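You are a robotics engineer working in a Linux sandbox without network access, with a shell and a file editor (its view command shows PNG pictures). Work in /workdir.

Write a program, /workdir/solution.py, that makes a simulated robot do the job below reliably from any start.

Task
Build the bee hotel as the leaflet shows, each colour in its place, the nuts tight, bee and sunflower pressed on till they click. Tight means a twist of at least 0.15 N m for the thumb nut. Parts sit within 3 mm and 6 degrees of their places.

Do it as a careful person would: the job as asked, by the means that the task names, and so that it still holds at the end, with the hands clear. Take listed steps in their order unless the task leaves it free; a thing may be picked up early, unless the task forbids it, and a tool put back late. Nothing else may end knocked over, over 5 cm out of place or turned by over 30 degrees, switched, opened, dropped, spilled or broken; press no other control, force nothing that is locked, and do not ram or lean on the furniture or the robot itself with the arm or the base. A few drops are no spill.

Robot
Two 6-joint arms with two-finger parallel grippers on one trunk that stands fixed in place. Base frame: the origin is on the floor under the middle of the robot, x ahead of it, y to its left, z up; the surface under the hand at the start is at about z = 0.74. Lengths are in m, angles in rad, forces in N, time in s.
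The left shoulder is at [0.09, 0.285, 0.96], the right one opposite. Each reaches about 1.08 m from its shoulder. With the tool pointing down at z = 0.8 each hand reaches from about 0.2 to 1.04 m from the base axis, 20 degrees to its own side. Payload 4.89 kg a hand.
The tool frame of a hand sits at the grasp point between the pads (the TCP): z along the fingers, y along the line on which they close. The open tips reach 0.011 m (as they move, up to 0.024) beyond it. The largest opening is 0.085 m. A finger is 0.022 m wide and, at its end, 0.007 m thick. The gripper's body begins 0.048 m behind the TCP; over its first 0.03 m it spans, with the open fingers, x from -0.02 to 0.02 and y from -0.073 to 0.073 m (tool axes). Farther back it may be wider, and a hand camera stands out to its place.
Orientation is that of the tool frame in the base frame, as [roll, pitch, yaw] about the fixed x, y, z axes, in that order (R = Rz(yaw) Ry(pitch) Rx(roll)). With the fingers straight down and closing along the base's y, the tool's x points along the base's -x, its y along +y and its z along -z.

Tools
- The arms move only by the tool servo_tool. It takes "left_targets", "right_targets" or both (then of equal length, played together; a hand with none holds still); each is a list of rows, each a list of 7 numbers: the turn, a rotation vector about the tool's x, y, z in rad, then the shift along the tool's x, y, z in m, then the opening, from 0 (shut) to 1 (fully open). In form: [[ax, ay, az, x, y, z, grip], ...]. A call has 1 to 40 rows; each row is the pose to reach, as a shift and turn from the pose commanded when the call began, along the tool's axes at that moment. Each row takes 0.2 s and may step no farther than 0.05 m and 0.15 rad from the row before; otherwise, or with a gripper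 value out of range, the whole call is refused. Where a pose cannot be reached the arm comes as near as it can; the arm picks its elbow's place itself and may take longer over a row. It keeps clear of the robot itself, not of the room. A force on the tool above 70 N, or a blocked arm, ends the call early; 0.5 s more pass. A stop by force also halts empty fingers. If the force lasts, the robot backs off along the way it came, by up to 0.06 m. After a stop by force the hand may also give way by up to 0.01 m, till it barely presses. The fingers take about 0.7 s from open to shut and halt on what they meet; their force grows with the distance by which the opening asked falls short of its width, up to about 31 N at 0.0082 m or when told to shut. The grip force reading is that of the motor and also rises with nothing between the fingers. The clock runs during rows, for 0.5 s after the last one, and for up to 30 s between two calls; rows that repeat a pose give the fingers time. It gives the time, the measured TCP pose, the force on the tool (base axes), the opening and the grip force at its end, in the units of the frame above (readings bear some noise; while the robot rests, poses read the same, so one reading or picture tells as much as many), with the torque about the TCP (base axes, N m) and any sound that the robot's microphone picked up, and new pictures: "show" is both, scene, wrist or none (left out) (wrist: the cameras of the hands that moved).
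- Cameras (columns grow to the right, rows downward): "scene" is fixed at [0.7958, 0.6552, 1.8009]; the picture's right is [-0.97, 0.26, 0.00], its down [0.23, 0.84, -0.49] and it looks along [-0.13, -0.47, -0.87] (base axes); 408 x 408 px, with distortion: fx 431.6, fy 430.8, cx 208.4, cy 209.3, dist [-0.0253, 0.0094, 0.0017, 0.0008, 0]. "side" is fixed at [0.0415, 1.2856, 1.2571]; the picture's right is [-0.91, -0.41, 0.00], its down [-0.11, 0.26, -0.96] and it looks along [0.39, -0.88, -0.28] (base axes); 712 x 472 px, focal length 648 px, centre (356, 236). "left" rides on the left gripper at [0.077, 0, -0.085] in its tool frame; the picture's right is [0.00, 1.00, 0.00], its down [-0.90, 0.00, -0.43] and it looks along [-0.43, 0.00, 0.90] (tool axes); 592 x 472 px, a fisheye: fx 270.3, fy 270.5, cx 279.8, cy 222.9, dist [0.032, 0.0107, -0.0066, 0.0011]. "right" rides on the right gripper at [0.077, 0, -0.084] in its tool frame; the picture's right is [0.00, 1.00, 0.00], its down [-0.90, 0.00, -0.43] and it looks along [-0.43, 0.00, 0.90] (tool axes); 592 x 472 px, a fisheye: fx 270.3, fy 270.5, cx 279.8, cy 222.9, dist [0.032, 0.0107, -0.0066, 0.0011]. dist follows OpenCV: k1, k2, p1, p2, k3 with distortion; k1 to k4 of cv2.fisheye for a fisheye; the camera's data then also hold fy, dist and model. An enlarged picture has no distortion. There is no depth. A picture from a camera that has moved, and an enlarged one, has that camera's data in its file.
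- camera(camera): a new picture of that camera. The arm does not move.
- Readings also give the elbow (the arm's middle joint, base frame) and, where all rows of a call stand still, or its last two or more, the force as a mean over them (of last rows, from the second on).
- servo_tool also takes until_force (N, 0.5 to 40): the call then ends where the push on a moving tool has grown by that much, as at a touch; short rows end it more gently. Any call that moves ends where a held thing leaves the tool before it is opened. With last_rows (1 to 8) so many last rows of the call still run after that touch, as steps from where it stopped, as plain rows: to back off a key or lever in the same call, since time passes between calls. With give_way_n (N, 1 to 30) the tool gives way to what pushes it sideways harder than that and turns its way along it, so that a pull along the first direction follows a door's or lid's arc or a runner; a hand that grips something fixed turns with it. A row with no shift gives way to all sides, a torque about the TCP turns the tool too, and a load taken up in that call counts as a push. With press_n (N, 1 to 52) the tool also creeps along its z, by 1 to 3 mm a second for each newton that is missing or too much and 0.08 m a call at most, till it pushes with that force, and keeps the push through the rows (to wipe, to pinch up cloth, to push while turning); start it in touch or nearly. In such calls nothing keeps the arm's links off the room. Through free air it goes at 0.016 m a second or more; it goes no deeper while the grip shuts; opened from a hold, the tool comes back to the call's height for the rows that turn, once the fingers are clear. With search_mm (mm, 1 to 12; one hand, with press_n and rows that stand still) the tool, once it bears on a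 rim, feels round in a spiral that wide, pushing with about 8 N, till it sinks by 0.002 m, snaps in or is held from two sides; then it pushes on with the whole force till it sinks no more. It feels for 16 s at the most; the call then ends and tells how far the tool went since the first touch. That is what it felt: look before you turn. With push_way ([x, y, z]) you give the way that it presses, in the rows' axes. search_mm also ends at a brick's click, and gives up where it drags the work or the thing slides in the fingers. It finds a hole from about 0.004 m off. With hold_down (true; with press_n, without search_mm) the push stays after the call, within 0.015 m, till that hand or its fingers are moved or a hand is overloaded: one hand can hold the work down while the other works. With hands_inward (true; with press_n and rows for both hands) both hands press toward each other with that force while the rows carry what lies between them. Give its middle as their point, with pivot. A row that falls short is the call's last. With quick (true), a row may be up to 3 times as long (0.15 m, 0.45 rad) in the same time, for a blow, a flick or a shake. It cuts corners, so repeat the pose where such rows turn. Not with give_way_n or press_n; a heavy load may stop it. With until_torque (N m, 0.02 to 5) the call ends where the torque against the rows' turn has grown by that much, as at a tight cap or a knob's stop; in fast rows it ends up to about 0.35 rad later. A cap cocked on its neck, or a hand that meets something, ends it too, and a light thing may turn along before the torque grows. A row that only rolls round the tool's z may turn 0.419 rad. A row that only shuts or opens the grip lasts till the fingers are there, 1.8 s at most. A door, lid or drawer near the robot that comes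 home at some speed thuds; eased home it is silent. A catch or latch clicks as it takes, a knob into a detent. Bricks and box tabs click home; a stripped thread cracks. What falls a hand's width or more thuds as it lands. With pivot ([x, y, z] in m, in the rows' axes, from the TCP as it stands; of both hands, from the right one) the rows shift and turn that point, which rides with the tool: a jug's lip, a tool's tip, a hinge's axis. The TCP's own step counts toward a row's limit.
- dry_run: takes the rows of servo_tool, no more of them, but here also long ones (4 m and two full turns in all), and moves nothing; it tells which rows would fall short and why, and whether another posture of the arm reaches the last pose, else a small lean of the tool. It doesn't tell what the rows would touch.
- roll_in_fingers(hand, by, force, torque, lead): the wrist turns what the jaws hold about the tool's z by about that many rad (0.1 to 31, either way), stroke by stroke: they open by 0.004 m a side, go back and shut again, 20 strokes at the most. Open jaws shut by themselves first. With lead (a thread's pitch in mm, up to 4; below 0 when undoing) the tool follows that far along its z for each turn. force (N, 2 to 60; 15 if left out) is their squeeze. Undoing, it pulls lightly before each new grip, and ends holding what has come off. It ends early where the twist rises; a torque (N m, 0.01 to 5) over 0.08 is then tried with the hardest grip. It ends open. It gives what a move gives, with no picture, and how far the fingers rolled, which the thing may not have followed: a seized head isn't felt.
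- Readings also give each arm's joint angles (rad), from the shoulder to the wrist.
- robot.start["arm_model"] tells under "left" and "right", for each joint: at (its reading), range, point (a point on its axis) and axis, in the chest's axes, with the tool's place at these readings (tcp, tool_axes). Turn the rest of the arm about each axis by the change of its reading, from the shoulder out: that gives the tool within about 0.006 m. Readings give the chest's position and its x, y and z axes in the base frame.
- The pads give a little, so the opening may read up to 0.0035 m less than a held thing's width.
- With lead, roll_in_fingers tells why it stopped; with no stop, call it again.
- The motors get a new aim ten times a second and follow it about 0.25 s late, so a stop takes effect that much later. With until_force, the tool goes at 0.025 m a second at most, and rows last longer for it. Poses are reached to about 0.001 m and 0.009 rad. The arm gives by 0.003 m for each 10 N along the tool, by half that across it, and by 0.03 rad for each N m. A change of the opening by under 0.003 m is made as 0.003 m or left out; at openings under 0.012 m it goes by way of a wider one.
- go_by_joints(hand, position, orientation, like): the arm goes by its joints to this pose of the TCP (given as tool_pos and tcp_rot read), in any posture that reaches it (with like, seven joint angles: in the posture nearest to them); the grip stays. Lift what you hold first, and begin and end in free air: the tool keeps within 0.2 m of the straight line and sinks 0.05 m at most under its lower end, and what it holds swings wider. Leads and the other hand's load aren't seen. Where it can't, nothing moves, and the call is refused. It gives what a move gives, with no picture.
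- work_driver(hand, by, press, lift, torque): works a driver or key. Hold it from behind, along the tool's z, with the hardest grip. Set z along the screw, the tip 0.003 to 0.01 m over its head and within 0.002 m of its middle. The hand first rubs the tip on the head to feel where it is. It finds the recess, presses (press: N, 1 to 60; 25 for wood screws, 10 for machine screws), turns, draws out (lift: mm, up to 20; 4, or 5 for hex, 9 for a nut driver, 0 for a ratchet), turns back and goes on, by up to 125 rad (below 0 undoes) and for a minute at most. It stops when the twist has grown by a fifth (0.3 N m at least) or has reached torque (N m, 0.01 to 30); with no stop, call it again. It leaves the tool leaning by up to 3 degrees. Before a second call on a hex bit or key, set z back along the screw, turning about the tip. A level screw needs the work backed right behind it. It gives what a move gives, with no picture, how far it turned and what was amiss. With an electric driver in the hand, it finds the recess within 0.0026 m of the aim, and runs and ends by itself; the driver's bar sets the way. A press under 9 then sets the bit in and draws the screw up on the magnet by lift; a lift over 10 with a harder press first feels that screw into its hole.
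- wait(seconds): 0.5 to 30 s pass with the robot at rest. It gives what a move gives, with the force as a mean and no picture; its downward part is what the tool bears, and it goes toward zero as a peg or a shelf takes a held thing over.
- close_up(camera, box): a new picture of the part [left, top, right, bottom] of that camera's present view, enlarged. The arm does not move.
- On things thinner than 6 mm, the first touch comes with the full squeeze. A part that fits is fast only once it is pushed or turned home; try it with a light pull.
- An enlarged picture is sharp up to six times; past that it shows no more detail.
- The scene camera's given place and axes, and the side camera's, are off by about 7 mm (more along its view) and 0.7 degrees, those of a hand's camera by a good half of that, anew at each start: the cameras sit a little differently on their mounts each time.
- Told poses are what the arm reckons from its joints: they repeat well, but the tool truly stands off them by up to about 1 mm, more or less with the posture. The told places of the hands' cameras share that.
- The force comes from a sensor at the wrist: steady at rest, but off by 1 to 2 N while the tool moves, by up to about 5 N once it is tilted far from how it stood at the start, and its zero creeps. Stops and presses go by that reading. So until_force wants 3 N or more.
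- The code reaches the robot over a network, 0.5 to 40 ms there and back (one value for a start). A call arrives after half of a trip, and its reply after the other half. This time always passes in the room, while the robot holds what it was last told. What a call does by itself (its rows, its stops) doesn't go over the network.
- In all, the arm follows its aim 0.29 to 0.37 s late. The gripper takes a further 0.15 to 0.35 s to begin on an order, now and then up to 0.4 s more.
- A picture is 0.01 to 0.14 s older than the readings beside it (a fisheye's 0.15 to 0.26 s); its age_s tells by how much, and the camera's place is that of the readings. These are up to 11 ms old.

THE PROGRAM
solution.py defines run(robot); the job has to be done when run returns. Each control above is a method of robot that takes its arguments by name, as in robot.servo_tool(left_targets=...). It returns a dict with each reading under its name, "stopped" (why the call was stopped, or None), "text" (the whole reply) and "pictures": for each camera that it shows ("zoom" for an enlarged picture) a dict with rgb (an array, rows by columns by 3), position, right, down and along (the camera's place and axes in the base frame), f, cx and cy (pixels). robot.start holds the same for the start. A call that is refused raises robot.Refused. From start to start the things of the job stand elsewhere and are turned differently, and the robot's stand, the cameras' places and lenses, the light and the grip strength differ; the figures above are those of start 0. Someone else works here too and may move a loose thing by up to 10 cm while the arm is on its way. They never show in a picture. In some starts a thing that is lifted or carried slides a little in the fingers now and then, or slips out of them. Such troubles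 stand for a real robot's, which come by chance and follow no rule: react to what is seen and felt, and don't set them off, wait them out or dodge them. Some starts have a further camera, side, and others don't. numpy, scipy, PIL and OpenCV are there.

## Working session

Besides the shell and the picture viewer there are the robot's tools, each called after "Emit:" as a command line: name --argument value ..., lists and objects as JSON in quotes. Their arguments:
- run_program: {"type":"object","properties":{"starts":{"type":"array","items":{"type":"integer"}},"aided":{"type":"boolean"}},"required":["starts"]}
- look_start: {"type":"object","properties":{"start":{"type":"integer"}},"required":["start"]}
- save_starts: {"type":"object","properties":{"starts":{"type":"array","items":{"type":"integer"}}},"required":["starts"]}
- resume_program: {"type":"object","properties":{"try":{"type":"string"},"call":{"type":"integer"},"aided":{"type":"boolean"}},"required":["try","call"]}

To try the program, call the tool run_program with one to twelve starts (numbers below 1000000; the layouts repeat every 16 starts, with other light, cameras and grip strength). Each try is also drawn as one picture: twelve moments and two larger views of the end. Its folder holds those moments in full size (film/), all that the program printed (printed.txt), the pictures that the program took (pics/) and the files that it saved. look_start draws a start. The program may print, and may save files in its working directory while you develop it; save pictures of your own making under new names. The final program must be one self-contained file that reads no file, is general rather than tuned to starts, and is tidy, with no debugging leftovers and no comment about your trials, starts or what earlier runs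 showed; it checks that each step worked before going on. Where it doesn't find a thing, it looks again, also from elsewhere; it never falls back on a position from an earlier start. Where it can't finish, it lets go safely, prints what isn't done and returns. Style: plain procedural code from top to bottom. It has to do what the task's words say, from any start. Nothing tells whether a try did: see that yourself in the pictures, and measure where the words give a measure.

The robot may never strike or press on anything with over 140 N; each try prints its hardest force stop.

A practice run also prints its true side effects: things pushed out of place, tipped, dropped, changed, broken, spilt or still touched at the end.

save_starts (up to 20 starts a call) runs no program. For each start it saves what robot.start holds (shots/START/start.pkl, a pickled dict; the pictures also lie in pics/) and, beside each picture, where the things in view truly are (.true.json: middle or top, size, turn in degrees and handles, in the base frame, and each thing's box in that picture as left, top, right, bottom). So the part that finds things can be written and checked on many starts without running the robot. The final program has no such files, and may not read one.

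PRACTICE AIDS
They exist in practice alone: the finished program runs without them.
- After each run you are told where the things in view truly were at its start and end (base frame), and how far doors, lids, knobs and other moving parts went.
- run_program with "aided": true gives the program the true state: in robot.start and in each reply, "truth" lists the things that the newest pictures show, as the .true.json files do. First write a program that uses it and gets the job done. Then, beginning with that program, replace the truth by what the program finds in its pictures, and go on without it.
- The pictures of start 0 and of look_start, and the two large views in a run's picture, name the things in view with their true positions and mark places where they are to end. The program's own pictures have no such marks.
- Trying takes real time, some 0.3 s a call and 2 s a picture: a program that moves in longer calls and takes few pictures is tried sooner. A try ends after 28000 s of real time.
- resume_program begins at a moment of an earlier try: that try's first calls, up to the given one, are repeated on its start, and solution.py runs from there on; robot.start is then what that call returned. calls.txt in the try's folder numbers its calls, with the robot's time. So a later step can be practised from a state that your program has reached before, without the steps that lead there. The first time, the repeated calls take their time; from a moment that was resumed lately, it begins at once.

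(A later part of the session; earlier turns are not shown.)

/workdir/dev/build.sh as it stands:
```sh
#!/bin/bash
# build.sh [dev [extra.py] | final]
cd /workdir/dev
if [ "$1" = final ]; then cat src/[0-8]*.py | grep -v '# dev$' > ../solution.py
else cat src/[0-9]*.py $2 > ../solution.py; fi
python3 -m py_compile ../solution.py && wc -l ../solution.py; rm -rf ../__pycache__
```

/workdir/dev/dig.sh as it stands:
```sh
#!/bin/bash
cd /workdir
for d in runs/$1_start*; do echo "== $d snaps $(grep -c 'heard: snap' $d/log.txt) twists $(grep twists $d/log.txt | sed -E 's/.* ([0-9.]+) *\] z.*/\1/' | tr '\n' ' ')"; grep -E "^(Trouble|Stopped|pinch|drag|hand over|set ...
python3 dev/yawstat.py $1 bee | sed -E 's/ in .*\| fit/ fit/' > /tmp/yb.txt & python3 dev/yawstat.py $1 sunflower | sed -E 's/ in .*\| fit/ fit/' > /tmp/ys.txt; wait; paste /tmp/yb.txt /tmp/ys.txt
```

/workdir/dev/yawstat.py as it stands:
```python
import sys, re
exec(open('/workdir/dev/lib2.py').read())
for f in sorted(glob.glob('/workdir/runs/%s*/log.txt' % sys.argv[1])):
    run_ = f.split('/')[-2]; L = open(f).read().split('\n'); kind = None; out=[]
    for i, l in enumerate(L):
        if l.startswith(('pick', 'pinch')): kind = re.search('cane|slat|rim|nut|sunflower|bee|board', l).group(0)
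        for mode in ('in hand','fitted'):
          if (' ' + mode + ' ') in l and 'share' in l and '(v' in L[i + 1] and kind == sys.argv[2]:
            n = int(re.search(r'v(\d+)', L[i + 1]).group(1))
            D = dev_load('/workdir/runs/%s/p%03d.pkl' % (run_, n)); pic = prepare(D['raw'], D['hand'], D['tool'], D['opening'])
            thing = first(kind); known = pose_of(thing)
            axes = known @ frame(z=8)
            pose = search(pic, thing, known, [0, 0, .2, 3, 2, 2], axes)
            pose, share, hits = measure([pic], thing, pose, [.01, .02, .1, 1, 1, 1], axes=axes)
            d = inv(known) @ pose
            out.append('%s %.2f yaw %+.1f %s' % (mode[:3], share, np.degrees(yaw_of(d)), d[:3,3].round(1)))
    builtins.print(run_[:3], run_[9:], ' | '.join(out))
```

```bash
cd /workdir; dev/dig.sh 044 | cut -c1-240
```

```text
== runs/044_start118 snaps 2 twists 0.36 0.27 0.28 
The bee hotel is built.
== runs/044_start119 snaps 2 twists 0.29 0.25 0.25 
Trouble: the rim is not where it was.
  examine rim share 0.83 hits 1373 middle [ 634.6 -459.3    7.6] lean 0.00 (x113 call 303)
set down nut [628. 150. 739.]
set down nut [628. 150. 739.]
The bee hotel is built.
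== runs/044_start120 snaps 2 twists 0.24 0.28 0.27 
The bee hotel is built.
== runs/044_start121 snaps 2 twists 0.27 0.22 0.24 
Trouble: the right hand was held up on its way: stopped in row 4 (right hand): the held thing left the tool; 
  examine green cane share 1.00 hits 529 middle [423.  230.8  27.3] lean 0.00 (x065 call 166)
The bee hotel is built.
== runs/044_start122 snaps 2 twists 0.26 0.22 0.24 
set down nut [ 553. -150.  739.]
set down nut [ 553. -150.  739.]
The bee hotel is built.
== runs/044_start123 snaps 2 twists 0.27 0.28 0.31 
set down green cane [637. 125. 739.]
Trouble: the rim is not where it was.
  examine rim share 0.92 hits 1506 middle [ 875.  -510.5    7.3] lean 0.00 (x117 call 319)
Trouble: the rim did not come up.
  examine rim share 0.87 hits 1427 middle [ 873.9 -510.9    7.2] lean 0.00 (x137 call 367)
set down nut [638. 150. 740.]
set down nut [638. 125. 740.]
  pushed True -0.81 [-5.6 -2.1 24.7]
The bee hotel is built.
== runs/044_start124 snaps 2 twists 0.24 0.23 0.24 
Trouble: the nut is not where it was.
  examine nut share 0.92 hits 322 middle [877.3 203.1   6.6] lean 0.00 (x135 call 457)
set down nut [618. 175. 739.]
The bee hotel is built.
== runs/044_start125 snaps 2 twists 0.31 0.23 0.26 
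draw board [-64.  11.]
set down yellow slat [565. 200. 739.]
set down nut [588. 200. 739.]
set down nut [588. 200. 739.]
The bee hotel is built.
044 118 fit 0.86 yaw +0.9 [1.4 0.7 0.8]	044 118 fit 0.97 yaw -0.4 [-0.4  0.7  0.2]
044 119 fit 0.78 yaw +0.9 [ 0.1 -0.4 -0.8]	044 119 fit 0.97 yaw +0.2 [-0.3 -0.4 -0.1]
044 120 fit 0.78 yaw -0.1 [ 1.  -0.2 -0.3]	044 120 fit 0.97 yaw -0.4 [ 0.2 -0.2 -0. ]
044 121 fit 0.93 yaw -0.5 [ 1.1 -0.4  1. ]	044 121 fit 0.95 yaw -0.4 [-0.6  0.2  0.1]
044 122 fit 0.86 yaw +0.8 [-0.4  0.2 -0.7]	044 122 fit 0.97 yaw +0.0 [ 0.1 -0.1  0.1]
044 123 fit 0.92 yaw -0.0 [ 0.8 -0.6 -0.2]	044 123 fit 0.92 yaw -0.6 [0.  0.4 0.1]
044 124 fit 0.81 yaw -1.0 [ 0.6 -0.  -0.3]	044 124 fit 0.98 yaw +0.2 [-0.2  0.5  0.2]
044 125 fit 0.87 yaw -0.2 [ 1.   0.1 -0. ]	044 125 fit 0.98 yaw -0.0 [-0.6  0.2 -0.3]
```

```bash
cd /workdir; dev/build.sh final; python3 dev/lint.py; cmp solution.py dev/final_candidate.py && echo same as candidate; awk 'length>120' solution.py | wc -l; grep -nE "DEV|dev_|# dev|open\(|pickle|import " solution.py; grep -n "print(" solution.py; grep -nE "#" solution.py | grep -v -- "-----" | cut -c1-150; md5sum solution.py; ls runs/044_start118 | grep -vE "^(p|v|x|ex|state)[0-9]"; ls runs/044_start118/pics | tail -3
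```

```text
1884 ../solution.py
same as candidate
0
6:import contextlib
7:import itertools
9:import cv2
10:import numpy as np
11:from numpy.linalg import inv, norm
12:from scipy.ndimage import gaussian_filter
13:from scipy.optimize import differential_evolution
14:from scipy.spatial import ConvexHull, cKDTree
15:from scipy.spatial.transform import Rotation
1855:            print(f'Trouble: {trouble}.')
1867:        print(f'The {hand} hand stays where it is: {trouble}.')
1878:        print('The bee hotel is built.')
1880:        print(f'Stopped, as {trouble}. Not done:', ', '.join(name_of(new_thing(*step[:2])) for step in steps))
111:# bodies: convex pieces.  walls: upright outlines, seen as silhouettes.  lines: edges between
112:# two colours.  paint: (colour, weight, outline, height), with weights below 0 for "not here".
199:# The things on the table. One that rests in a rack or on the board has that as its holder,
200:# and its pose is then given in the holder's frame.
270:# Ranges of lightness, red over green and blue over green, as logarithms against the table top.
285:camera_error = {hand: np.eye(4) for hand in HANDS}    # true camera pose in the frame of the told one
286:table_tint = {}                                       # the table's hue as each camera sees it
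287:table_height = {hand: 740.0 for hand in HANDS}        # as each arm reckons it
607:LONGEST_STRETCH = 806.0      # from the shoulder to the end of the forearm
609:CARRY_HEIGHT = 108.0         # of whatever hangs lowest, above the table
810:# width: between the pads.  top, tips: heights of the part and of the fingertips on it.  spare: extra opening.
811:# seats: frames on the part whose y the fingers close along.  turns: that leave the part looking the same.
828:HOVER = 55.0                 # the fingertips' height over a part while the camera looks at it
829:LETTING_GO = 7.0             # how much wider than the part the fingers open to leave it
941:# In the leaflet's order: the kind and colour of each part, and its place in the board's frame.
991:# For a search of the table: the size of a cell, the turns to try in degrees, and the least score.
997:# What lies on the table, the largest first: kind, colour and how many.
1095:# The turns, in degrees from the known one, that are tried when a part is looked at closely.
1445:# Where a part can be pinched, however it lies: a frame on it whose y the fingers close along, and the width there.
1606:# For each kind: the height over its place at which it begins to fit, and how near it must come in the fingers.
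1608:TIGHT = 0.2                  # N m at the wrist: the twist asked for, and a margin for the sensor's noise
1610:ROUND_A_NUT = GRIPS['nut']['width'] + GRIPS['nut']['spare']    # the opening at which the fingers turn freely
1630:        # The bee can swivel between the pads as it meets its peg, and it cannot be turned once it has clicked.
8b093954ff716e2fe46a33cb0600a765  solution.py
calls.txt
film
film.png
log.txt
pics
printed.txt
solution.py
565_zoom.png
566_zoom.json
566_zoom.png
```

Emit:
run_program --starts '[126,127,128,129,130,131]'

```text
start 126: the program ran to its end; ended at 1522 s after 666 calls; force stops 0; side effects: none; picture: runs/045_start126/film.png
truly, at the start (base frame, m): hexagon back board middle [0.818, -0.165, 0.785], turned -79.0 degrees; brown bamboo cane middle [0.741, 0.26, 0.767], turned -4.0 degrees; beige bamboo cane middle [0.904, 0.213, 0.767], turned 107.0 degrees; green bamboo cane middle [0.57, 0.35, 0.767], turned -20.0 degrees; beige bamboo cane middle [0.645, 0.058, 0.767], turned -99.0 degrees; green bamboo cane middle [0.891, 0.094, 0.767], turned -61.0 degrees; beige bamboo cane middle [0.86, 0.002, 0.767], turned -88.0 degrees; green bamboo cane middle [0.624, -0.058, 0.767], turned -118.0 degrees; yellow wall slat middle [0.72, 0.083, 0.781], turned -90.0 degrees; yellow wall slat middle [0.762, 0.084, 0.781], turned -90.0 degrees; yellow wall slat middle [0.804, 0.084, 0.781], turned -90.0 degrees; white wall slat middle [0.776, -0.355, 0.781], turned -93.0 degrees; white wall slat middle [0.818, -0.357, 0.781], turned -93.0 degrees; white wall slat middle [0.86, -0.359, 0.781], turned -93.0 degrees; hexagon rim middle [0.782, -0.551, 0.747], turned 44.0 degrees; thumb nut middle [0.852, 0.186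, 0.747], turned 91.0 degrees
truly, at the end (base frame, m): hexagon back board middle [0.818, -0.164, 0.785], turned -80.0 degrees; brown bamboo cane middle [0.805, -0.167, 0.783], turned -51.0 degrees; beige bamboo cane middle [0.777, -0.157, 0.783], turned 87.0 degrees; green bamboo cane middle [0.833, -0.176, 0.783], turned 89.0 degrees; beige bamboo cane middle [0.811, -0.195, 0.783], turned -13.0 degrees; green bamboo cane middle [0.782, -0.186, 0.783], turned -53.0 degrees; beige bamboo cane middle [0.827, -0.149, 0.783], turned -33.0 degrees; green bamboo cane middle [0.8, -0.139, 0.783], turned 77.0 degrees; yellow wall slat middle [0.817, -0.231, 0.779], turned 10.0 degrees; yellow wall slat middle [0.855, -0.124, 0.779], turned 130.0 degrees; yellow wall slat middle [0.743, -0.145, 0.779], turned -110.0 degrees; white wall slat middle [0.867, -0.189, 0.779], turned 70.0 degrees; white wall slat middle [0.793, -0.102, 0.779], turned -170.0 degrees; white wall slat middle [0.755, -0.209, 0.779], turned -50.0 degrees; hexagon rim middle [0.805, -0.167, 0.819], turned -79.0 degrees; thumb nut middle [0.765, -0.12, 0.828], turned 72.0 degrees
Trouble: the right hand was held up on its way: stopped in row 8 (right hand): the held thing left the tool; the commanded pose is now the measured one.
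Trouble: the yellow slat did not come up.
The bee hotel is built.

start 127: the program ran to its end; ended at 1226 s after 529 calls; force stops 0; side effects: none; picture: runs/045_start127/film.png
truly, at the start (base frame, m): hexagon back board middle [0.662, -0.106, 0.785], turned -85.0 degrees; brown bamboo cane middle [0.945, 0.151, 0.767], turned -70.0 degrees; beige bamboo cane middle [0.774, 0.028, 0.767], turned -83.0 degrees; green bamboo cane middle [0.707, 0.207, 0.767], turned -8.0 degrees; beige bamboo cane middle [0.857, 0.319, 0.767], turned -70.0 degrees; green bamboo cane middle [0.85, 0.04, 0.767], turned -27.0 degrees; beige bamboo cane middle [0.558, 0.313, 0.767], turned 147.0 degrees; green bamboo cane middle [0.874, 0.16, 0.767], turned 27.0 degrees; yellow wall slat middle [0.616, 0.1, 0.781], turned -90.0 degrees; yellow wall slat middle [0.658, 0.1, 0.781], turned -90.0 degrees; yellow wall slat middle [0.7, 0.1, 0.781], turned -90.0 degrees; white wall slat middle [0.699, -0.301, 0.781], turned -90.0 degrees; white wall slat middle [0.741, -0.301, 0.781], turned -90.0 degrees; white wall slat middle [0.783, -0.3, 0.781], turned -90.0 degrees; hexagon rim middle [0.852, -0.472, 0.747], turned 90.0 degrees; thumb nut middle [0.49, 0.072, 0.747], turned 85.0 degrees
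truly, at the end (base frame, m): hexagon back board middle [0.665, -0.106, 0.785], turned -85.0 degrees; brown bamboo cane middle [0.652, -0.108, 0.783], turned -35.0 degrees; beige bamboo cane middle [0.677, -0.091, 0.783], turned 144.0 degrees; green bamboo cane middle [0.679, -0.119, 0.783], turned 152.0 degrees; beige bamboo cane middle [0.626, -0.095, 0.783], turned -97.0 degrees; green bamboo cane middle [0.649, -0.078, 0.783], turned -121.0 degrees; beige bamboo cane middle [0.654, -0.137, 0.783], turned -119.0 degrees; green bamboo cane middle [0.628, -0.124, 0.783], turned 92.0 degrees; yellow wall slat middle [0.657, -0.172, 0.779], turned 4.0 degrees; yellow wall slat middle [0.706, -0.07, 0.779], turned 125.0 degrees; yellow wall slat middle [0.593, -0.079, 0.779], turned -115.0 degrees; white wall slat middle [0.711, -0.135, 0.779], turned 64.0 degrees; white wall slat middle [0.646, -0.042, 0.779], turned -175.0 degrees; white wall slat middle [0.598, -0.144, 0.779], turned -56.0 degrees; hexagon rim middle [0.652, -0.107, 0.819], turned -85.0 degrees; thumb nut middle [0.714, -0.102, 0.828], turned -50.0 degrees
The bee hotel is built.

start 128: the program ran to its end; ended at 1194 s after 524 calls; force stops 0; side effects: none; picture: runs/045_start128/film.png
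truly, at the start (base frame, m): hexagon back board middle [0.478, -0.015, 0.785], turned 99.0 degrees; brown bamboo cane middle [0.801, 0.171, 0.767], turned 94.0 degrees; beige bamboo cane middle [0.724, 0.496, 0.767], turned 24.0 degrees; green bamboo cane middle [0.839, 0.285, 0.767], turned -66.0 degrees; beige bamboo cane middle [0.705, 0.413, 0.767], turned 133.0 degrees; green bamboo cane middle [0.452, 0.12, 0.767], turned -70.0 degrees; beige bamboo cane middle [0.739, -0.07, 0.767], turned -67.0 degrees; green bamboo cane middle [0.647, 0.432, 0.767], turned 101.0 degrees; yellow wall slat middle [0.616, 0.15, 0.781], turned -90.0 degrees; yellow wall slat middle [0.658, 0.15, 0.781], turned -90.0 degrees; yellow wall slat middle [0.7, 0.15, 0.781], turned -90.0 degrees; white wall slat middle [0.598, -0.182, 0.781], turned -95.0 degrees; white wall slat middle [0.639, -0.185, 0.781], turned -95.0 degrees; white wall slat middle [0.681, -0.188, 0.781], turned -95.0 degrees; hexagon rim middle [0.889, -0.457, 0.747], turned -28.0 degrees; thumb nut middle [0.806, 0.11, 0.747], turned -76.0 degrees
truly, at the end (base frame, m): hexagon back board middle [0.478, -0.01, 0.785], turned 99.0 degrees; brown bamboo cane middle [0.491, -0.007, 0.783], turned 93.0 degrees; beige bamboo cane middle [0.468, -0.026, 0.783], turned 47.0 degrees; green bamboo cane middle [0.514, 0.011, 0.783], turned 175.0 degrees; beige bamboo cane middle [0.486, 0.021, 0.783], turned 64.0 degrees; green bamboo cane middle [0.464, 0.002, 0.783], turned -56.0 degrees; beige bamboo cane middle [0.519, -0.018, 0.783], turned 77.0 degrees; green bamboo cane middle [0.496, -0.036, 0.783], turned 134.0 degrees; yellow wall slat middle [0.481, 0.057, 0.779], turned -171.0 degrees; yellow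 wall slat middle [0.44, -0.049, 0.779], turned -51.0 degrees; yellow wall slat middle [0.553, -0.031, 0.779], turned 69.0 degrees; white wall slat middle [0.43, 0.015, 0.779], turned -111.0 degrees; white wall slat middle [0.501, -0.072, 0.779], turned 9.0 degrees; white wall slat middle [0.542, 0.033, 0.779], turned 129.0 degrees; hexagon rim middle [0.492, -0.007, 0.819], turned 99.0 degrees; thumb nut middle [0.513, 0.05, 0.828], turned 157.0 degrees
The bee hotel is built.

start 129: the program ran to its end; ended at 1247 s after 537 calls; force stops 0; side effects: none; picture: runs/045_start129/film.png
truly, at the start (base frame, m): hexagon back board middle [0.736, -0.084, 0.785], turned -108.0 degrees; brown bamboo cane middle [0.847, 0.103, 0.767], turned -25.0 degrees; beige bamboo cane middle [0.951, 0.268, 0.767], turned 29.0 degrees; green bamboo cane middle [0.807, 0.231, 0.767], turned -48.0 degrees; beige bamboo cane middle [0.724, 0.289, 0.767], turned -85.0 degrees; green bamboo cane middle [0.587, 0.101, 0.767], turned 112.0 degrees; beige bamboo cane middle [0.85, 0.279, 0.767], turned 94.0 degrees; green bamboo cane middle [0.788, 0.373, 0.767], turned 150.0 degrees; yellow wall slat middle [0.682, 0.11, 0.781], turned -90.0 degrees; yellow wall slat middle [0.724, 0.11, 0.781], turned -90.0 degrees; yellow wall slat middle [0.766, 0.11, 0.781], turned -90.0 degrees; white wall slat middle [0.719, -0.324, 0.781], turned -67.0 degrees; white wall slat middle [0.758, -0.308, 0.781], turned -67.0 degrees; white wall slat middle [0.797, -0.292, 0.781], turned -67.0 degrees; hexagon rim middle [0.909, -0.552, 0.747], turned 90.0 degrees; thumb nut middle [0.624, 0.251, 0.747], turned 99.0 degrees
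truly, at the end (base frame, m): hexagon back board middle [0.736, -0.086, 0.785], turned -108.0 degrees; brown bamboo cane middle [0.724, -0.081, 0.783], turned -28.0 degrees; beige bamboo cane middle [0.704, -0.06, 0.783], turned -140.0 degrees; green bamboo cane middle [0.695, -0.088, 0.783], turned -59.0 degrees; beige bamboo cane middle [0.714, -0.11, 0.783], turned -13.0 degrees; green bamboo cane middle [0.743, -0.104, 0.783], turned 176.0 degrees; beige bamboo cane middle [0.752, -0.077, 0.783], turned -120.0 degrees; green bamboo cane middle [0.733, -0.054, 0.783], turned 51.0 degrees; yellow wall slat middle [0.703, -0.144, 0.779], turned -18.0 degrees; yellow wall slat middle [0.788, -0.069, 0.779], turned 101.0 degrees; yellow wall slat middle [0.68, -0.033, 0.779], turned -138.0 degrees; white wall slat middle [0.766, -0.131, 0.779], turned 42.0 degrees; white wall slat middle [0.744, -0.02, 0.779], turned 162.0 degrees; white wall slat middle [0.659, -0.095, 0.779], turned -78.0 degrees; hexagon rim middle [0.723, -0.082, 0.819], turned -108.0 degrees; thumb nut middle [0.782, -0.101, 0.828], turned 143.0 degrees
The bee hotel is built.

start 130: the program ran to its end; ended at 1191 s after 516 calls; force stops 0; side effects: none; picture: runs/045_start130/film.png
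truly, at the start (base frame, m): hexagon back board middle [0.627, -0.027, 0.785], turned 100.0 degrees; brown bamboo cane middle [0.758, 0.373, 0.767], turned 111.0 degrees; beige bamboo cane middle [0.856, 0.001, 0.767], turned -165.0 degrees; green bamboo cane middle [0.702, 0.364, 0.767], turned 78.0 degrees; beige bamboo cane middle [0.608, 0.141, 0.767], turned -85.0 degrees; green bamboo cane middle [0.671, 0.315, 0.767], turned -152.0 degrees; beige bamboo cane middle [0.868, 0.301, 0.767], turned 166.0 degrees; green bamboo cane middle [1.02, 0.231, 0.767], turned 73.0 degrees; yellow wall slat middle [0.726, 0.21, 0.781], turned -124.0 degrees; yellow wall slat middle [0.761, 0.186, 0.781], turned -124.0 degrees; yellow wall slat middle [0.795, 0.162, 0.781], turned -124.0 degrees; white wall slat middle [0.802, -0.2, 0.781], turned -88.0 degrees; white wall slat middle [0.844, -0.198, 0.781], turned -88.0 degrees; white wall slat middle [0.886, -0.197, 0.781], turned -88.0 degrees; hexagon rim middle [0.94, -0.418, 0.747], turned -24.0 degrees; thumb nut middle [0.929, 0.237, 0.747], turned 71.0 degrees
truly, at the end (base frame, m): hexagon back board middle [0.629, -0.031, 0.785], turned 99.0 degrees; brown bamboo cane middle [0.642, -0.028, 0.783], turned 46.0 degrees; beige bamboo cane middle [0.619, -0.046, 0.783], turned -35.0 degrees; green bamboo cane middle [0.646, -0.058, 0.783], turned 121.0 degrees; beige bamboo cane middle [0.637, 0.0, 0.783], turned -153.0 degrees; green bamboo cane middle [0.615, -0.018, 0.783], turned 119.0 degrees; beige bamboo cane middle [0.668, -0.039, 0.783], turned 145.0 degrees; green bamboo cane middle [0.665, -0.01, 0.783], turned -56.0 degrees; yellow wall slat middle [0.632, 0.036, 0.779], turned -171.0 degrees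; yellow wall slat middle [0.591, -0.07, 0.779], turned -51.0 degrees; yellow wall slat middle [0.703, -0.052, 0.779], turned 69.0 degrees; white wall slat middle [0.58, -0.006, 0.779], turned -111.0 degrees; white wall slat middle [0.653, -0.093, 0.779], turned 9.0 degrees; white wall slat middle [0.693, 0.013, 0.779], turned 129.0 degrees; hexagon rim middle [0.642, -0.028, 0.819], turned 99.0 degrees; thumb nut middle [0.664, 0.029, 0.828], turned -72.0 degrees
The bee hotel is built.

start 131: the program ran to its end; ended at 1314 s after 561 calls; force stops 0; side effects: none; picture: runs/045_start131/film.png
truly, at the start (base frame, m): hexagon back board middle [0.542, -0.041, 0.785], turned 85.0 degrees; brown bamboo cane middle [0.673, 0.319, 0.767], turned -123.0 degrees; beige bamboo cane middle [0.645, 0.392, 0.767], turned -27.0 degrees; green bamboo cane middle [0.923, 0.225, 0.767], turned 161.0 degrees; beige bamboo cane middle [0.591, 0.113, 0.767], turned -25.0 degrees; green bamboo cane middle [0.577, 0.188, 0.767], turned -180.0 degrees; beige bamboo cane middle [0.44, 0.403, 0.767], turned -5.0 degrees; green bamboo cane middle [0.83, 0.374, 0.767], turned -25.0 degrees; yellow wall slat middle [0.667, 0.171, 0.781], turned -94.0 degrees; yellow wall slat middle [0.709, 0.168, 0.781], turned -94.0 degrees; yellow wall slat middle [0.751, 0.165, 0.781], turned -94.0 degrees; white wall slat middle [0.744, -0.135, 0.781], turned -76.0 degrees; white wall slat middle [0.785, -0.125, 0.781], turned -76.0 degrees; white wall slat middle [0.825, -0.114, 0.781], turned -76.0 degrees; hexagon rim middle [0.685, -0.447, 0.747], turned 6.0 degrees; thumb nut middle [0.808, 0.05, 0.747], turned 179.0 degrees
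truly, at the end (base frame, m): hexagon back board middle [0.54, -0.038, 0.785], turned 84.0 degrees; brown bamboo cane middle [0.552, -0.039, 0.783], turned -99.0 degrees; beige bamboo cane middle [0.576, -0.057, 0.783], turned -77.0 degrees; green bamboo cane middle [0.579, -0.027, 0.783], turned 56.0 degrees; beige bamboo cane middle [0.526, -0.051, 0.783], turned -60.0 degrees; green bamboo cane middle [0.529, -0.022, 0.783], turned 157.0 degrees; beige bamboo cane middle [0.556, -0.01, 0.783], turned -116.0 degrees; green bamboo cane middle [0.549, -0.069, 0.783], turned 23.0 degrees; yellow wall slat middle [0.559, 0.026, 0.779], turned 174.0 degrees; yellow wall slat middle [0.493, -0.067, 0.779], turned -66.0 degrees; yellow wall slat middle [0.606, -0.078, 0.779], turned 54.0 degrees; white wall slat middle [0.5, -0.001, 0.779], turned -126.0 degrees; white wall slat middle [0.546, -0.105, 0.779], turned -6.0 degrees; white wall slat middle [0.612, -0.013, 0.779], turned 114.0 degrees; hexagon rim middle [0.552, -0.039, 0.819], turned 84.0 degrees; thumb nut middle [0.578, -0.096, 0.828], turned 178.0 degrees
Trouble: the nut is not where it was.
The bee hotel is built.
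```

```bash
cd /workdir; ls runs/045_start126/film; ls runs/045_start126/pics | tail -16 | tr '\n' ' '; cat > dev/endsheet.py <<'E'
import sys, glob, cv2, numpy as np
rows=[]
for d in sorted(glob.glob('/workdir/runs/%s_start*'%sys.argv[1])):
    fs=sorted(glob.glob(d+'/pics/*_zoom.png'), key=lambda f:int(f.split('/')[-1].split('_')[0]))
    ims=[cv2.resize(cv2.imread(f),(300,300),interpolation=cv2.INTER_AREA) for f in (fs[-4],fs[-1])]
    cv2.putText(ims[0],d.split('start')[1],(4,24),0,.8,(0,0,255),2)
    rows.append(np.hstack(ims))
rows+=[rows[0]*0]*(len(rows)%2)
cv2.imwrite('/workdir/pics/end_%s.png'%sys.argv[1],np.vstack([np.hstack(rows[i:i+2]) for i in range(0,len(rows),2)]))
E
python3 dev/endsheet.py 045
```

```text
00_0s.png
01_36s.png
02_83s.png
03_173s.png
04_243s.png
05_343s.png
06_493s.png
07_699s.png
08_917s.png
09_1130s.png
10_1322s.png
11_1522s.png
704_zoom.json 704_zoom.png 706_zoom.json 706_zoom.png 708_zoom.json 708_zoom.png 713_zoom.json 713_zoom.png 714_zoom.json 714_zoom.png 717_zoom.json 717_zoom.png 721_zoom.json 721_zoom.png 722_zoom.json 722_zoom.png 
```

View /workdir/pics/end_045.png

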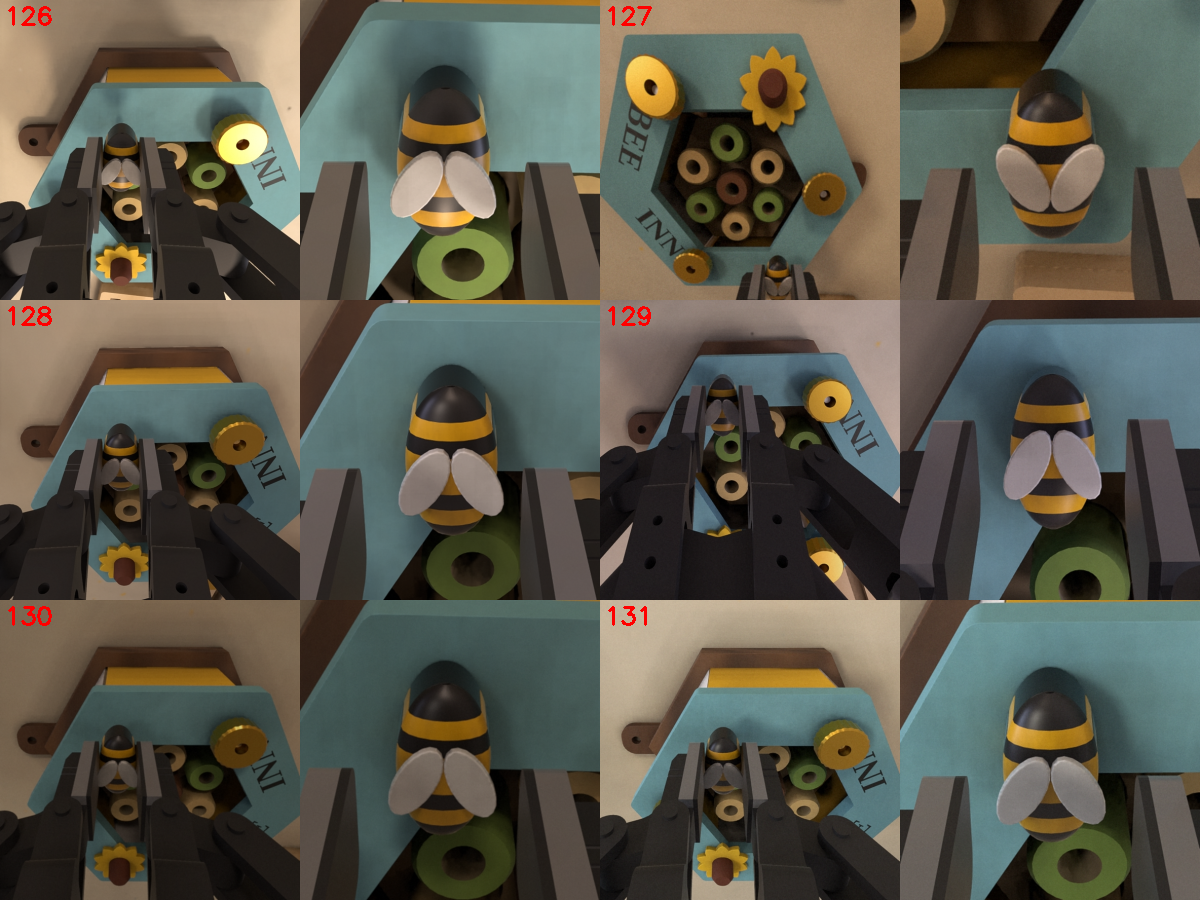

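Emit:
run_program --starts '[132,133,134,135,136,137]'

```text
start 132: the program ran to its end; ended at 1327 s after 582 calls; force stops 0; side effects: none; picture: runs/046_start132/film.png
truly, at the start (base frame, m): hexagon back board middle [0.727, -0.211, 0.785], turned -97.0 degrees; brown bamboo cane middle [0.971, 0.182, 0.767], turned 155.0 degrees; beige bamboo cane middle [0.95, 0.049, 0.767], turned 178.0 degrees; green bamboo cane middle [0.882, -0.083, 0.767], turned 17.0 degrees; beige bamboo cane middle [0.637, 0.182, 0.767], turned 79.0 degrees; green bamboo cane middle [0.554, 0.016, 0.767], turned 138.0 degrees; beige bamboo cane middle [0.915, 0.097, 0.767], turned -22.0 degrees; green bamboo cane middle [0.824, 0.156, 0.767], turned 4.0 degrees; yellow wall slat middle [0.677, -0.003, 0.781], turned -78.0 degrees; yellow wall slat middle [0.718, 0.007, 0.781], turned -78.0 degrees; yellow wall slat middle [0.759, 0.016, 0.781], turned -78.0 degrees; white wall slat middle [0.621, -0.39, 0.781], turned -105.0 degrees; white wall slat middle [0.662, -0.4, 0.781], turned -105.0 degrees; white wall slat middle [0.702, -0.411, 0.781], turned -105.0 degrees; hexagon rim middle [0.871, -0.652, 0.747], turned -43.0 degrees; thumb nut middle [0.582, 0.139, 0.747], turned -22.0 degrees
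truly, at the end (base frame, m): hexagon back board middle [0.728, -0.211, 0.785], turned -97.0 degrees; brown bamboo cane middle [0.715, -0.209, 0.783], turned 134.0 degrees; beige bamboo cane middle [0.691, -0.192, 0.783], turned 158.0 degrees; green bamboo cane middle [0.688, -0.221, 0.783], turned 24.0 degrees; beige bamboo cane middle [0.711, -0.238, 0.783], turned 131.0 degrees; green bamboo cane middle [0.738, -0.227, 0.783], turned -155.0 degrees; beige bamboo cane middle [0.741, -0.198, 0.783], turned 60.0 degrees; green bamboo cane middle [0.719, -0.18, 0.783], turned -77.0 degrees; yellow wall slat middle [0.707, -0.275, 0.779], turned -7.0 degrees; yellow wall slat middle [0.775, -0.184, 0.779], turned 113.0 degrees; yellow wall slat middle [0.663, -0.17, 0.779], turned -127.0 degrees; white wall slat middle [0.767, -0.249, 0.779], turned 53.0 degrees; white wall slat middle [0.722, -0.144, 0.779], turned 173.0 degrees; white wall slat middle [0.655, -0.236, 0.779], turned -67.0 degrees; hexagon rim middle [0.715, -0.209, 0.819], turned -97.0 degrees; thumb nut middle [0.776, -0.217, 0.828], turned 41.0 degrees
Trouble: the rim did not come up.
The bee hotel is built.

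start 133: the program ran to its end; ended at 1217 s after 523 calls; force stops 0; side effects: none; picture: runs/046_start133/film.png
truly, at the start (base frame, m): hexagon back board middle [0.779, -0.143, 0.785], turned -4.0 degrees; brown bamboo cane middle [0.777, 0.418, 0.767], turned 108.0 degrees; beige bamboo cane middle [0.618, 0.204, 0.767], turned -45.0 degrees; green bamboo cane middle [0.607, -0.042, 0.767], turned 104.0 degrees; beige bamboo cane middle [0.542, 0.066, 0.767], turned 50.0 degrees; green bamboo cane middle [0.732, 0.29, 0.767], turned -80.0 degrees; beige bamboo cane middle [0.497, 0.255, 0.767], turned -3.0 degrees; green bamboo cane middle [0.81, 0.166, 0.767], turned 19.0 degrees; yellow wall slat middle [0.621, 0.097, 0.781], turned -114.0 degrees; yellow wall slat middle [0.659, 0.079, 0.781], turned -114.0 degrees; yellow wall slat middle [0.697, 0.062, 0.781], turned -114.0 degrees; white wall slat middle [0.604, -0.358, 0.781], turned -69.0 degrees; white wall slat middle [0.643, -0.343, 0.781], turned -69.0 degrees; white wall slat middle [0.682, -0.327, 0.781], turned -69.0 degrees; hexagon rim middle [0.644, -0.601, 0.747], turned 156.0 degrees; thumb nut middle [0.644, -0.132, 0.747], turned -157.0 degrees
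truly, at the end (base frame, m): hexagon back board middle [0.778, -0.143, 0.785], turned -5.0 degrees; brown bamboo cane middle [0.776, -0.156, 0.783], turned 59.0 degrees; beige bamboo cane middle [0.76, -0.181, 0.783], turned -65.0 degrees; green bamboo cane middle [0.793, -0.132, 0.783], turned -12.0 degrees; beige bamboo cane middle [0.764, -0.13, 0.783], turned -15.0 degrees; green bamboo cane middle [0.748, -0.154, 0.783], turned -77.0 degrees; beige bamboo cane middle [0.805, -0.159, 0.783], turned -52.0 degrees; green bamboo cane middle [0.789, -0.183, 0.783], turned 79.0 degrees; yellow wall slat middle [0.842, -0.162, 0.779], turned 86.0 degrees; yellow wall slat middle [0.748, -0.097, 0.779], turned -154.0 degrees; yellow wall slat middle [0.74, -0.21, 0.779], turned -34.0 degrees; white wall slat middle [0.814, -0.102, 0.779], turned 145.0 degrees; white wall slat middle [0.712, -0.151, 0.779], turned -95.0 degrees; white wall slat middle [0.805, -0.215, 0.779], turned 26.0 degrees; hexagon rim middle [0.777, -0.156, 0.819], turned -5.0 degrees; thumb nut middle [0.721, -0.183, 0.828], turned -157.0 degrees
The bee hotel is built.

start 134: the program ran to its end; ended at 1264 s after 559 calls; force stops 0; side effects: none; picture: runs/046_start134/film.png
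truly, at the start (base frame, m): hexagon back board middle [0.733, -0.133, 0.785], turned -88.0 degrees; brown bamboo cane middle [0.933, 0.114, 0.767], turned -89.0 degrees; beige bamboo cane middle [0.738, 0.402, 0.767], turned -152.0 degrees; green bamboo cane middle [0.568, 0.251, 0.767], turned -5.0 degrees; beige bamboo cane middle [0.84, 0.117, 0.767], turned 14.0 degrees; green bamboo cane middle [0.536, -0.008, 0.767], turned -124.0 degrees; beige bamboo cane middle [0.734, 0.265, 0.767], turned 36.0 degrees; green bamboo cane middle [0.609, 0.052, 0.767], turned -36.0 degrees; yellow wall slat middle [0.667, 0.096, 0.781], turned -93.0 degrees; yellow wall slat middle [0.709, 0.093, 0.781], turned -93.0 degrees; yellow wall slat middle [0.751, 0.091, 0.781], turned -93.0 degrees; white wall slat middle [0.629, -0.366, 0.781], turned -88.0 degrees; white wall slat middle [0.671, -0.364, 0.781], turned -88.0 degrees; white wall slat middle [0.713, -0.363, 0.781], turned -88.0 degrees; hexagon rim middle [0.586, -0.575, 0.747], turned -36.0 degrees; thumb nut middle [0.492, 0.123, 0.747], turned -100.0 degrees
truly, at the end (base frame, m): hexagon back board middle [0.732, -0.136, 0.785], turned -87.0 degrees; brown bamboo cane middle [0.719, -0.136, 0.783], turned -117.0 degrees; beige bamboo cane middle [0.744, -0.12, 0.783], turned 45.0 degrees; green bamboo cane middle [0.718, -0.107, 0.783], turned -80.0 degrees; beige bamboo cane middle [0.693, -0.123, 0.783], turned -43.0 degrees; green bamboo cane middle [0.745, -0.15, 0.783], turned -40.0 degrees; beige bamboo cane middle [0.72, -0.166, 0.783], turned 128.0 degrees; green bamboo cane middle [0.695, -0.152, 0.783], turned -2.0 degrees; yellow wall slat middle [0.722, -0.202, 0.779], turned 3.0 degrees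; yellow wall slat middle [0.774, -0.101, 0.779], turned 122.0 degrees; yellow wall slat middle [0.661, -0.106, 0.779], turned -118.0 degrees; white wall slat middle [0.777, -0.166, 0.779], turned 63.0 degrees; white wall slat middle [0.717, -0.071, 0.779], turned -178.0 degrees; white wall slat middle [0.664, -0.171, 0.779], turned -58.0 degrees; hexagon rim middle [0.719, -0.136, 0.819], turned -87.0 degrees; thumb nut middle [0.78, -0.133, 0.828], turned -60.0 degrees
Trouble: the bee is not where it was.
The bee hotel is built.

start 135: the program ran to its end; ended at 1256 s after 540 calls; force stops 0; side effects: none; picture: runs/046_start135/film.png
truly, at the start (base frame, m): hexagon back board middle [0.831, -0.141, 0.785], turned -90.0 degrees; brown bamboo cane middle [0.598, -0.057, 0.767], turned 79.0 degrees; beige bamboo cane middle [0.748, 0.143, 0.767], turned 174.0 degrees; green bamboo cane middle [0.596, -0.001, 0.767], turned -168.0 degrees; beige bamboo cane middle [0.872, 0.15, 0.767], turned 82.0 degrees; green bamboo cane middle [0.879, 0.051, 0.767], turned -121.0 degrees; beige bamboo cane middle [0.655, 0.287, 0.767], turned 119.0 degrees; green bamboo cane middle [0.596, 0.275, 0.767], turned 53.0 degrees; yellow wall slat middle [0.736, 0.019, 0.781], turned -77.0 degrees; yellow wall slat middle [0.777, 0.028, 0.781], turned -77.0 degrees; yellow wall slat middle [0.818, 0.038, 0.781], turned -77.0 degrees; white wall slat middle [0.827, -0.345, 0.781], turned -82.0 degrees; white wall slat middle [0.868, -0.339, 0.781], turned -82.0 degrees; white wall slat middle [0.91, -0.333, 0.781], turned -82.0 degrees; hexagon rim middle [0.707, -0.52, 0.747], turned 79.0 degrees; thumb nut middle [0.918, 0.101, 0.747], turned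 175.0 degrees
truly, at the end (base frame, m): hexagon back board middle [0.832, -0.139, 0.785], turned -91.0 degrees; brown bamboo cane middle [0.818, -0.139, 0.783], turned -11.0 degrees; beige bamboo cane middle [0.844, -0.125, 0.783], turned 114.0 degrees; green bamboo cane middle [0.819, -0.11, 0.783], turned 100.0 degrees; beige bamboo cane middle [0.794, -0.123, 0.783], turned 37.0 degrees; green bamboo cane middle [0.794, -0.153, 0.783], turned -118.0 degrees; beige bamboo cane middle [0.818, -0.167, 0.783], turned 164.0 degrees; green bamboo cane middle [0.844, -0.153, 0.783], turned 99.0 degrees; yellow wall slat middle [0.818, -0.204, 0.779], turned -1.0 degrees; yellow wall slat middle [0.876, -0.107, 0.779], turned 119.0 degrees; yellow wall slat middle [0.762, -0.105, 0.779], turned -121.0 degrees; white wall slat middle [0.875, -0.171, 0.779], turned 59.0 degrees; white wall slat middle [0.82, -0.073, 0.779], turned 179.0 degrees; white wall slat middle [0.762, -0.17, 0.779], turned -61.0 degrees; hexagon rim middle [0.819, -0.138, 0.819], turned -91.0 degrees; thumb nut middle [0.788, -0.191, 0.828], turned 152.0 degrees
The bee hotel is built.

start 136: the program ran to its end; ended at 1308 s after 571 calls; force stops 0; side effects: none; picture: runs/046_start136/film.png
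truly, at the start (base frame, m): hexagon back board middle [0.782, -0.069, 0.785], turned -93.0 degrees; brown bamboo cane middle [0.818, 0.228, 0.767], turned 136.0 degrees; beige bamboo cane middle [0.986, 0.187, 0.767], turned 103.0 degrees; green bamboo cane middle [0.786, 0.408, 0.767], turned -122.0 degrees; beige bamboo cane middle [0.735, 0.506, 0.767], turned 73.0 degrees; green bamboo cane middle [0.767, 0.333, 0.767], turned -144.0 degrees; beige bamboo cane middle [0.572, 0.252, 0.767], turned -16.0 degrees; green bamboo cane middle [0.77, 0.253, 0.767], turned 69.0 degrees; yellow wall slat middle [0.674, 0.168, 0.781], turned -93.0 degrees; yellow wall slat middle [0.716, 0.165, 0.781], turned -93.0 degrees; yellow wall slat middle [0.758, 0.163, 0.781], turned -93.0 degrees; white wall slat middle [0.569, -0.226, 0.781], turned -92.0 degrees; white wall slat middle [0.611, -0.227, 0.781], turned -92.0 degrees; white wall slat middle [0.653, -0.228, 0.781], turned -92.0 degrees; hexagon rim middle [0.616, -0.423, 0.747], turned -59.0 degrees; thumb nut middle [0.536, 0.087, 0.747], turned -79.0 degrees
truly, at the end (base frame, m): hexagon back board middle [0.781, -0.071, 0.785], turned -93.0 degrees; brown bamboo cane middle [0.768, -0.07, 0.783], turned 147.0 degrees; beige bamboo cane middle [0.744, -0.054, 0.783], turned 100.0 degrees; green bamboo cane middle [0.742, -0.084, 0.783], turned -122.0 degrees; beige bamboo cane middle [0.795, -0.057, 0.783], turned -94.0 degrees; green bamboo cane middle [0.793, -0.086, 0.783], turned -95.0 degrees; beige bamboo cane middle [0.767, -0.1, 0.783], turned 26.0 degrees; green bamboo cane middle [0.77, -0.042, 0.783], turned -72.0 degrees; yellow wall slat middle [0.766, -0.136, 0.779], turned -3.0 degrees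; yellow wall slat middle [0.827, -0.041, 0.779], turned 117.0 degrees; yellow wall slat middle [0.714, -0.034, 0.779], turned -122.0 degrees; white wall slat middle [0.824, -0.106, 0.779], turned 57.0 degrees; white wall slat middle [0.772, -0.005, 0.779], turned 177.0 degrees; white wall slat middle [0.71, -0.1, 0.779], turned -63.0 degrees; hexagon rim middle [0.769, -0.071, 0.819], turned -93.0 degrees; thumb nut middle [0.74, -0.016, 0.828], turned -146.0 degrees
Trouble: the left hand was held up on its way: stopped in row 11 (left hand): the held thing left the tool; the commanded pose is now the measured one.
The bee hotel is built.

start 137: the program ran to its end; ended at 1279 s after 560 calls; force stops 0; side effects: none; picture: runs/046_start137/film.png
truly, at the start (base frame, m): hexagon back board middle [0.725, -0.151, 0.785], turned 115.0 degrees; brown bamboo cane middle [0.454, 0.02, 0.767], turned 77.0 degrees; beige bamboo cane middle [0.726, 0.371, 0.767], turned 167.0 degrees; green bamboo cane middle [0.517, 0.185, 0.767], turned -157.0 degrees; beige bamboo cane middle [0.969, 0.187, 0.767], turned -165.0 degrees; green bamboo cane middle [0.424, 0.231, 0.767], turned 158.0 degrees; beige bamboo cane middle [0.775, 0.396, 0.767], turned -152.0 degrees; green bamboo cane middle [0.53, 0.123, 0.767], turned -119.0 degrees; yellow wall slat middle [0.602, 0.065, 0.781], turned -76.0 degrees; yellow wall slat middle [0.642, 0.075, 0.781], turned -76.0 degrees; yellow wall slat middle [0.683, 0.086, 0.781], turned -76.0 degrees; white wall slat middle [0.577, -0.342, 0.781], turned -97.0 degrees; white wall slat middle [0.618, -0.347, 0.781], turned -97.0 degrees; white wall slat middle [0.66, -0.352, 0.781], turned -97.0 degrees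; hexagon rim middle [0.624, -0.54, 0.747], turned -123.0 degrees; thumb nut middle [0.536, -0.162, 0.747], turned 149.0 degrees
truly, at the end (base frame, m): hexagon back board middle [0.725, -0.153, 0.785], turned 115.0 degrees; brown bamboo cane middle [0.736, -0.148, 0.783], turned 71.0 degrees; beige bamboo cane middle [0.724, -0.121, 0.783], turned 72.0 degrees; green bamboo cane middle [0.749, -0.173, 0.783], turned -169.0 degrees; beige bamboo cane middle [0.766, -0.149, 0.783], turned -147.0 degrees; green bamboo cane middle [0.707, -0.145, 0.783], turned 96.0 degrees; beige bamboo cane middle [0.72, -0.172, 0.783], turned -112.0 degrees; green bamboo cane middle [0.753, -0.123, 0.783], turned 172.0 degrees; yellow wall slat middle [0.708, -0.088, 0.779], turned -155.0 degrees; yellow wall slat middle [0.699, -0.201, 0.779], turned -35.0 degrees; yellow wall slat middle [0.802, -0.153, 0.779], turned 85.0 degrees; white wall slat middle [0.671, -0.142, 0.779], turned -95.0 degrees; white wall slat middle [0.764, -0.207, 0.779], turned 25.0 degrees; white wall slat middle [0.774, -0.094, 0.779], turned 145.0 degrees; hexagon rim middle [0.737, -0.148, 0.819], turned 115.0 degrees; thumb nut middle [0.681, -0.173, 0.828], turned 143.0 degrees
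Trouble: the nut is not where it was.
The bee hotel is built.
```

```bash
cd /workdir; python3 dev/endsheet.py 046; md5sum solution.py runs/045_start126/solution.py runs/046_start137/solution.py; python3 - <<'E'
import glob, cv2, numpy as np
ims=[]
for d in sorted(glob.glob('/workdir/runs/04[56]_start*')):
    im=cv2.imread(sorted(glob.glob(d+'/film/*.png'))[-1]); im=cv2.resize(im,(380,380))
    cv2.putText(im,d.split('start')[1],(4,24),0,.8,(0,0,255),2); ims.append(im)
cv2.imwrite('/workdir/pics/end_all.png',np.vstack([np.hstack(ims[i:i+4]) for i in range(0,12,4)]))
E
```

```text
8b093954ff716e2fe46a33cb0600a765  solution.py
8b093954ff716e2fe46a33cb0600a765  runs/045_start126/solution.py
8b093954ff716e2fe46a33cb0600a765  runs/046_start137/solution.py
```

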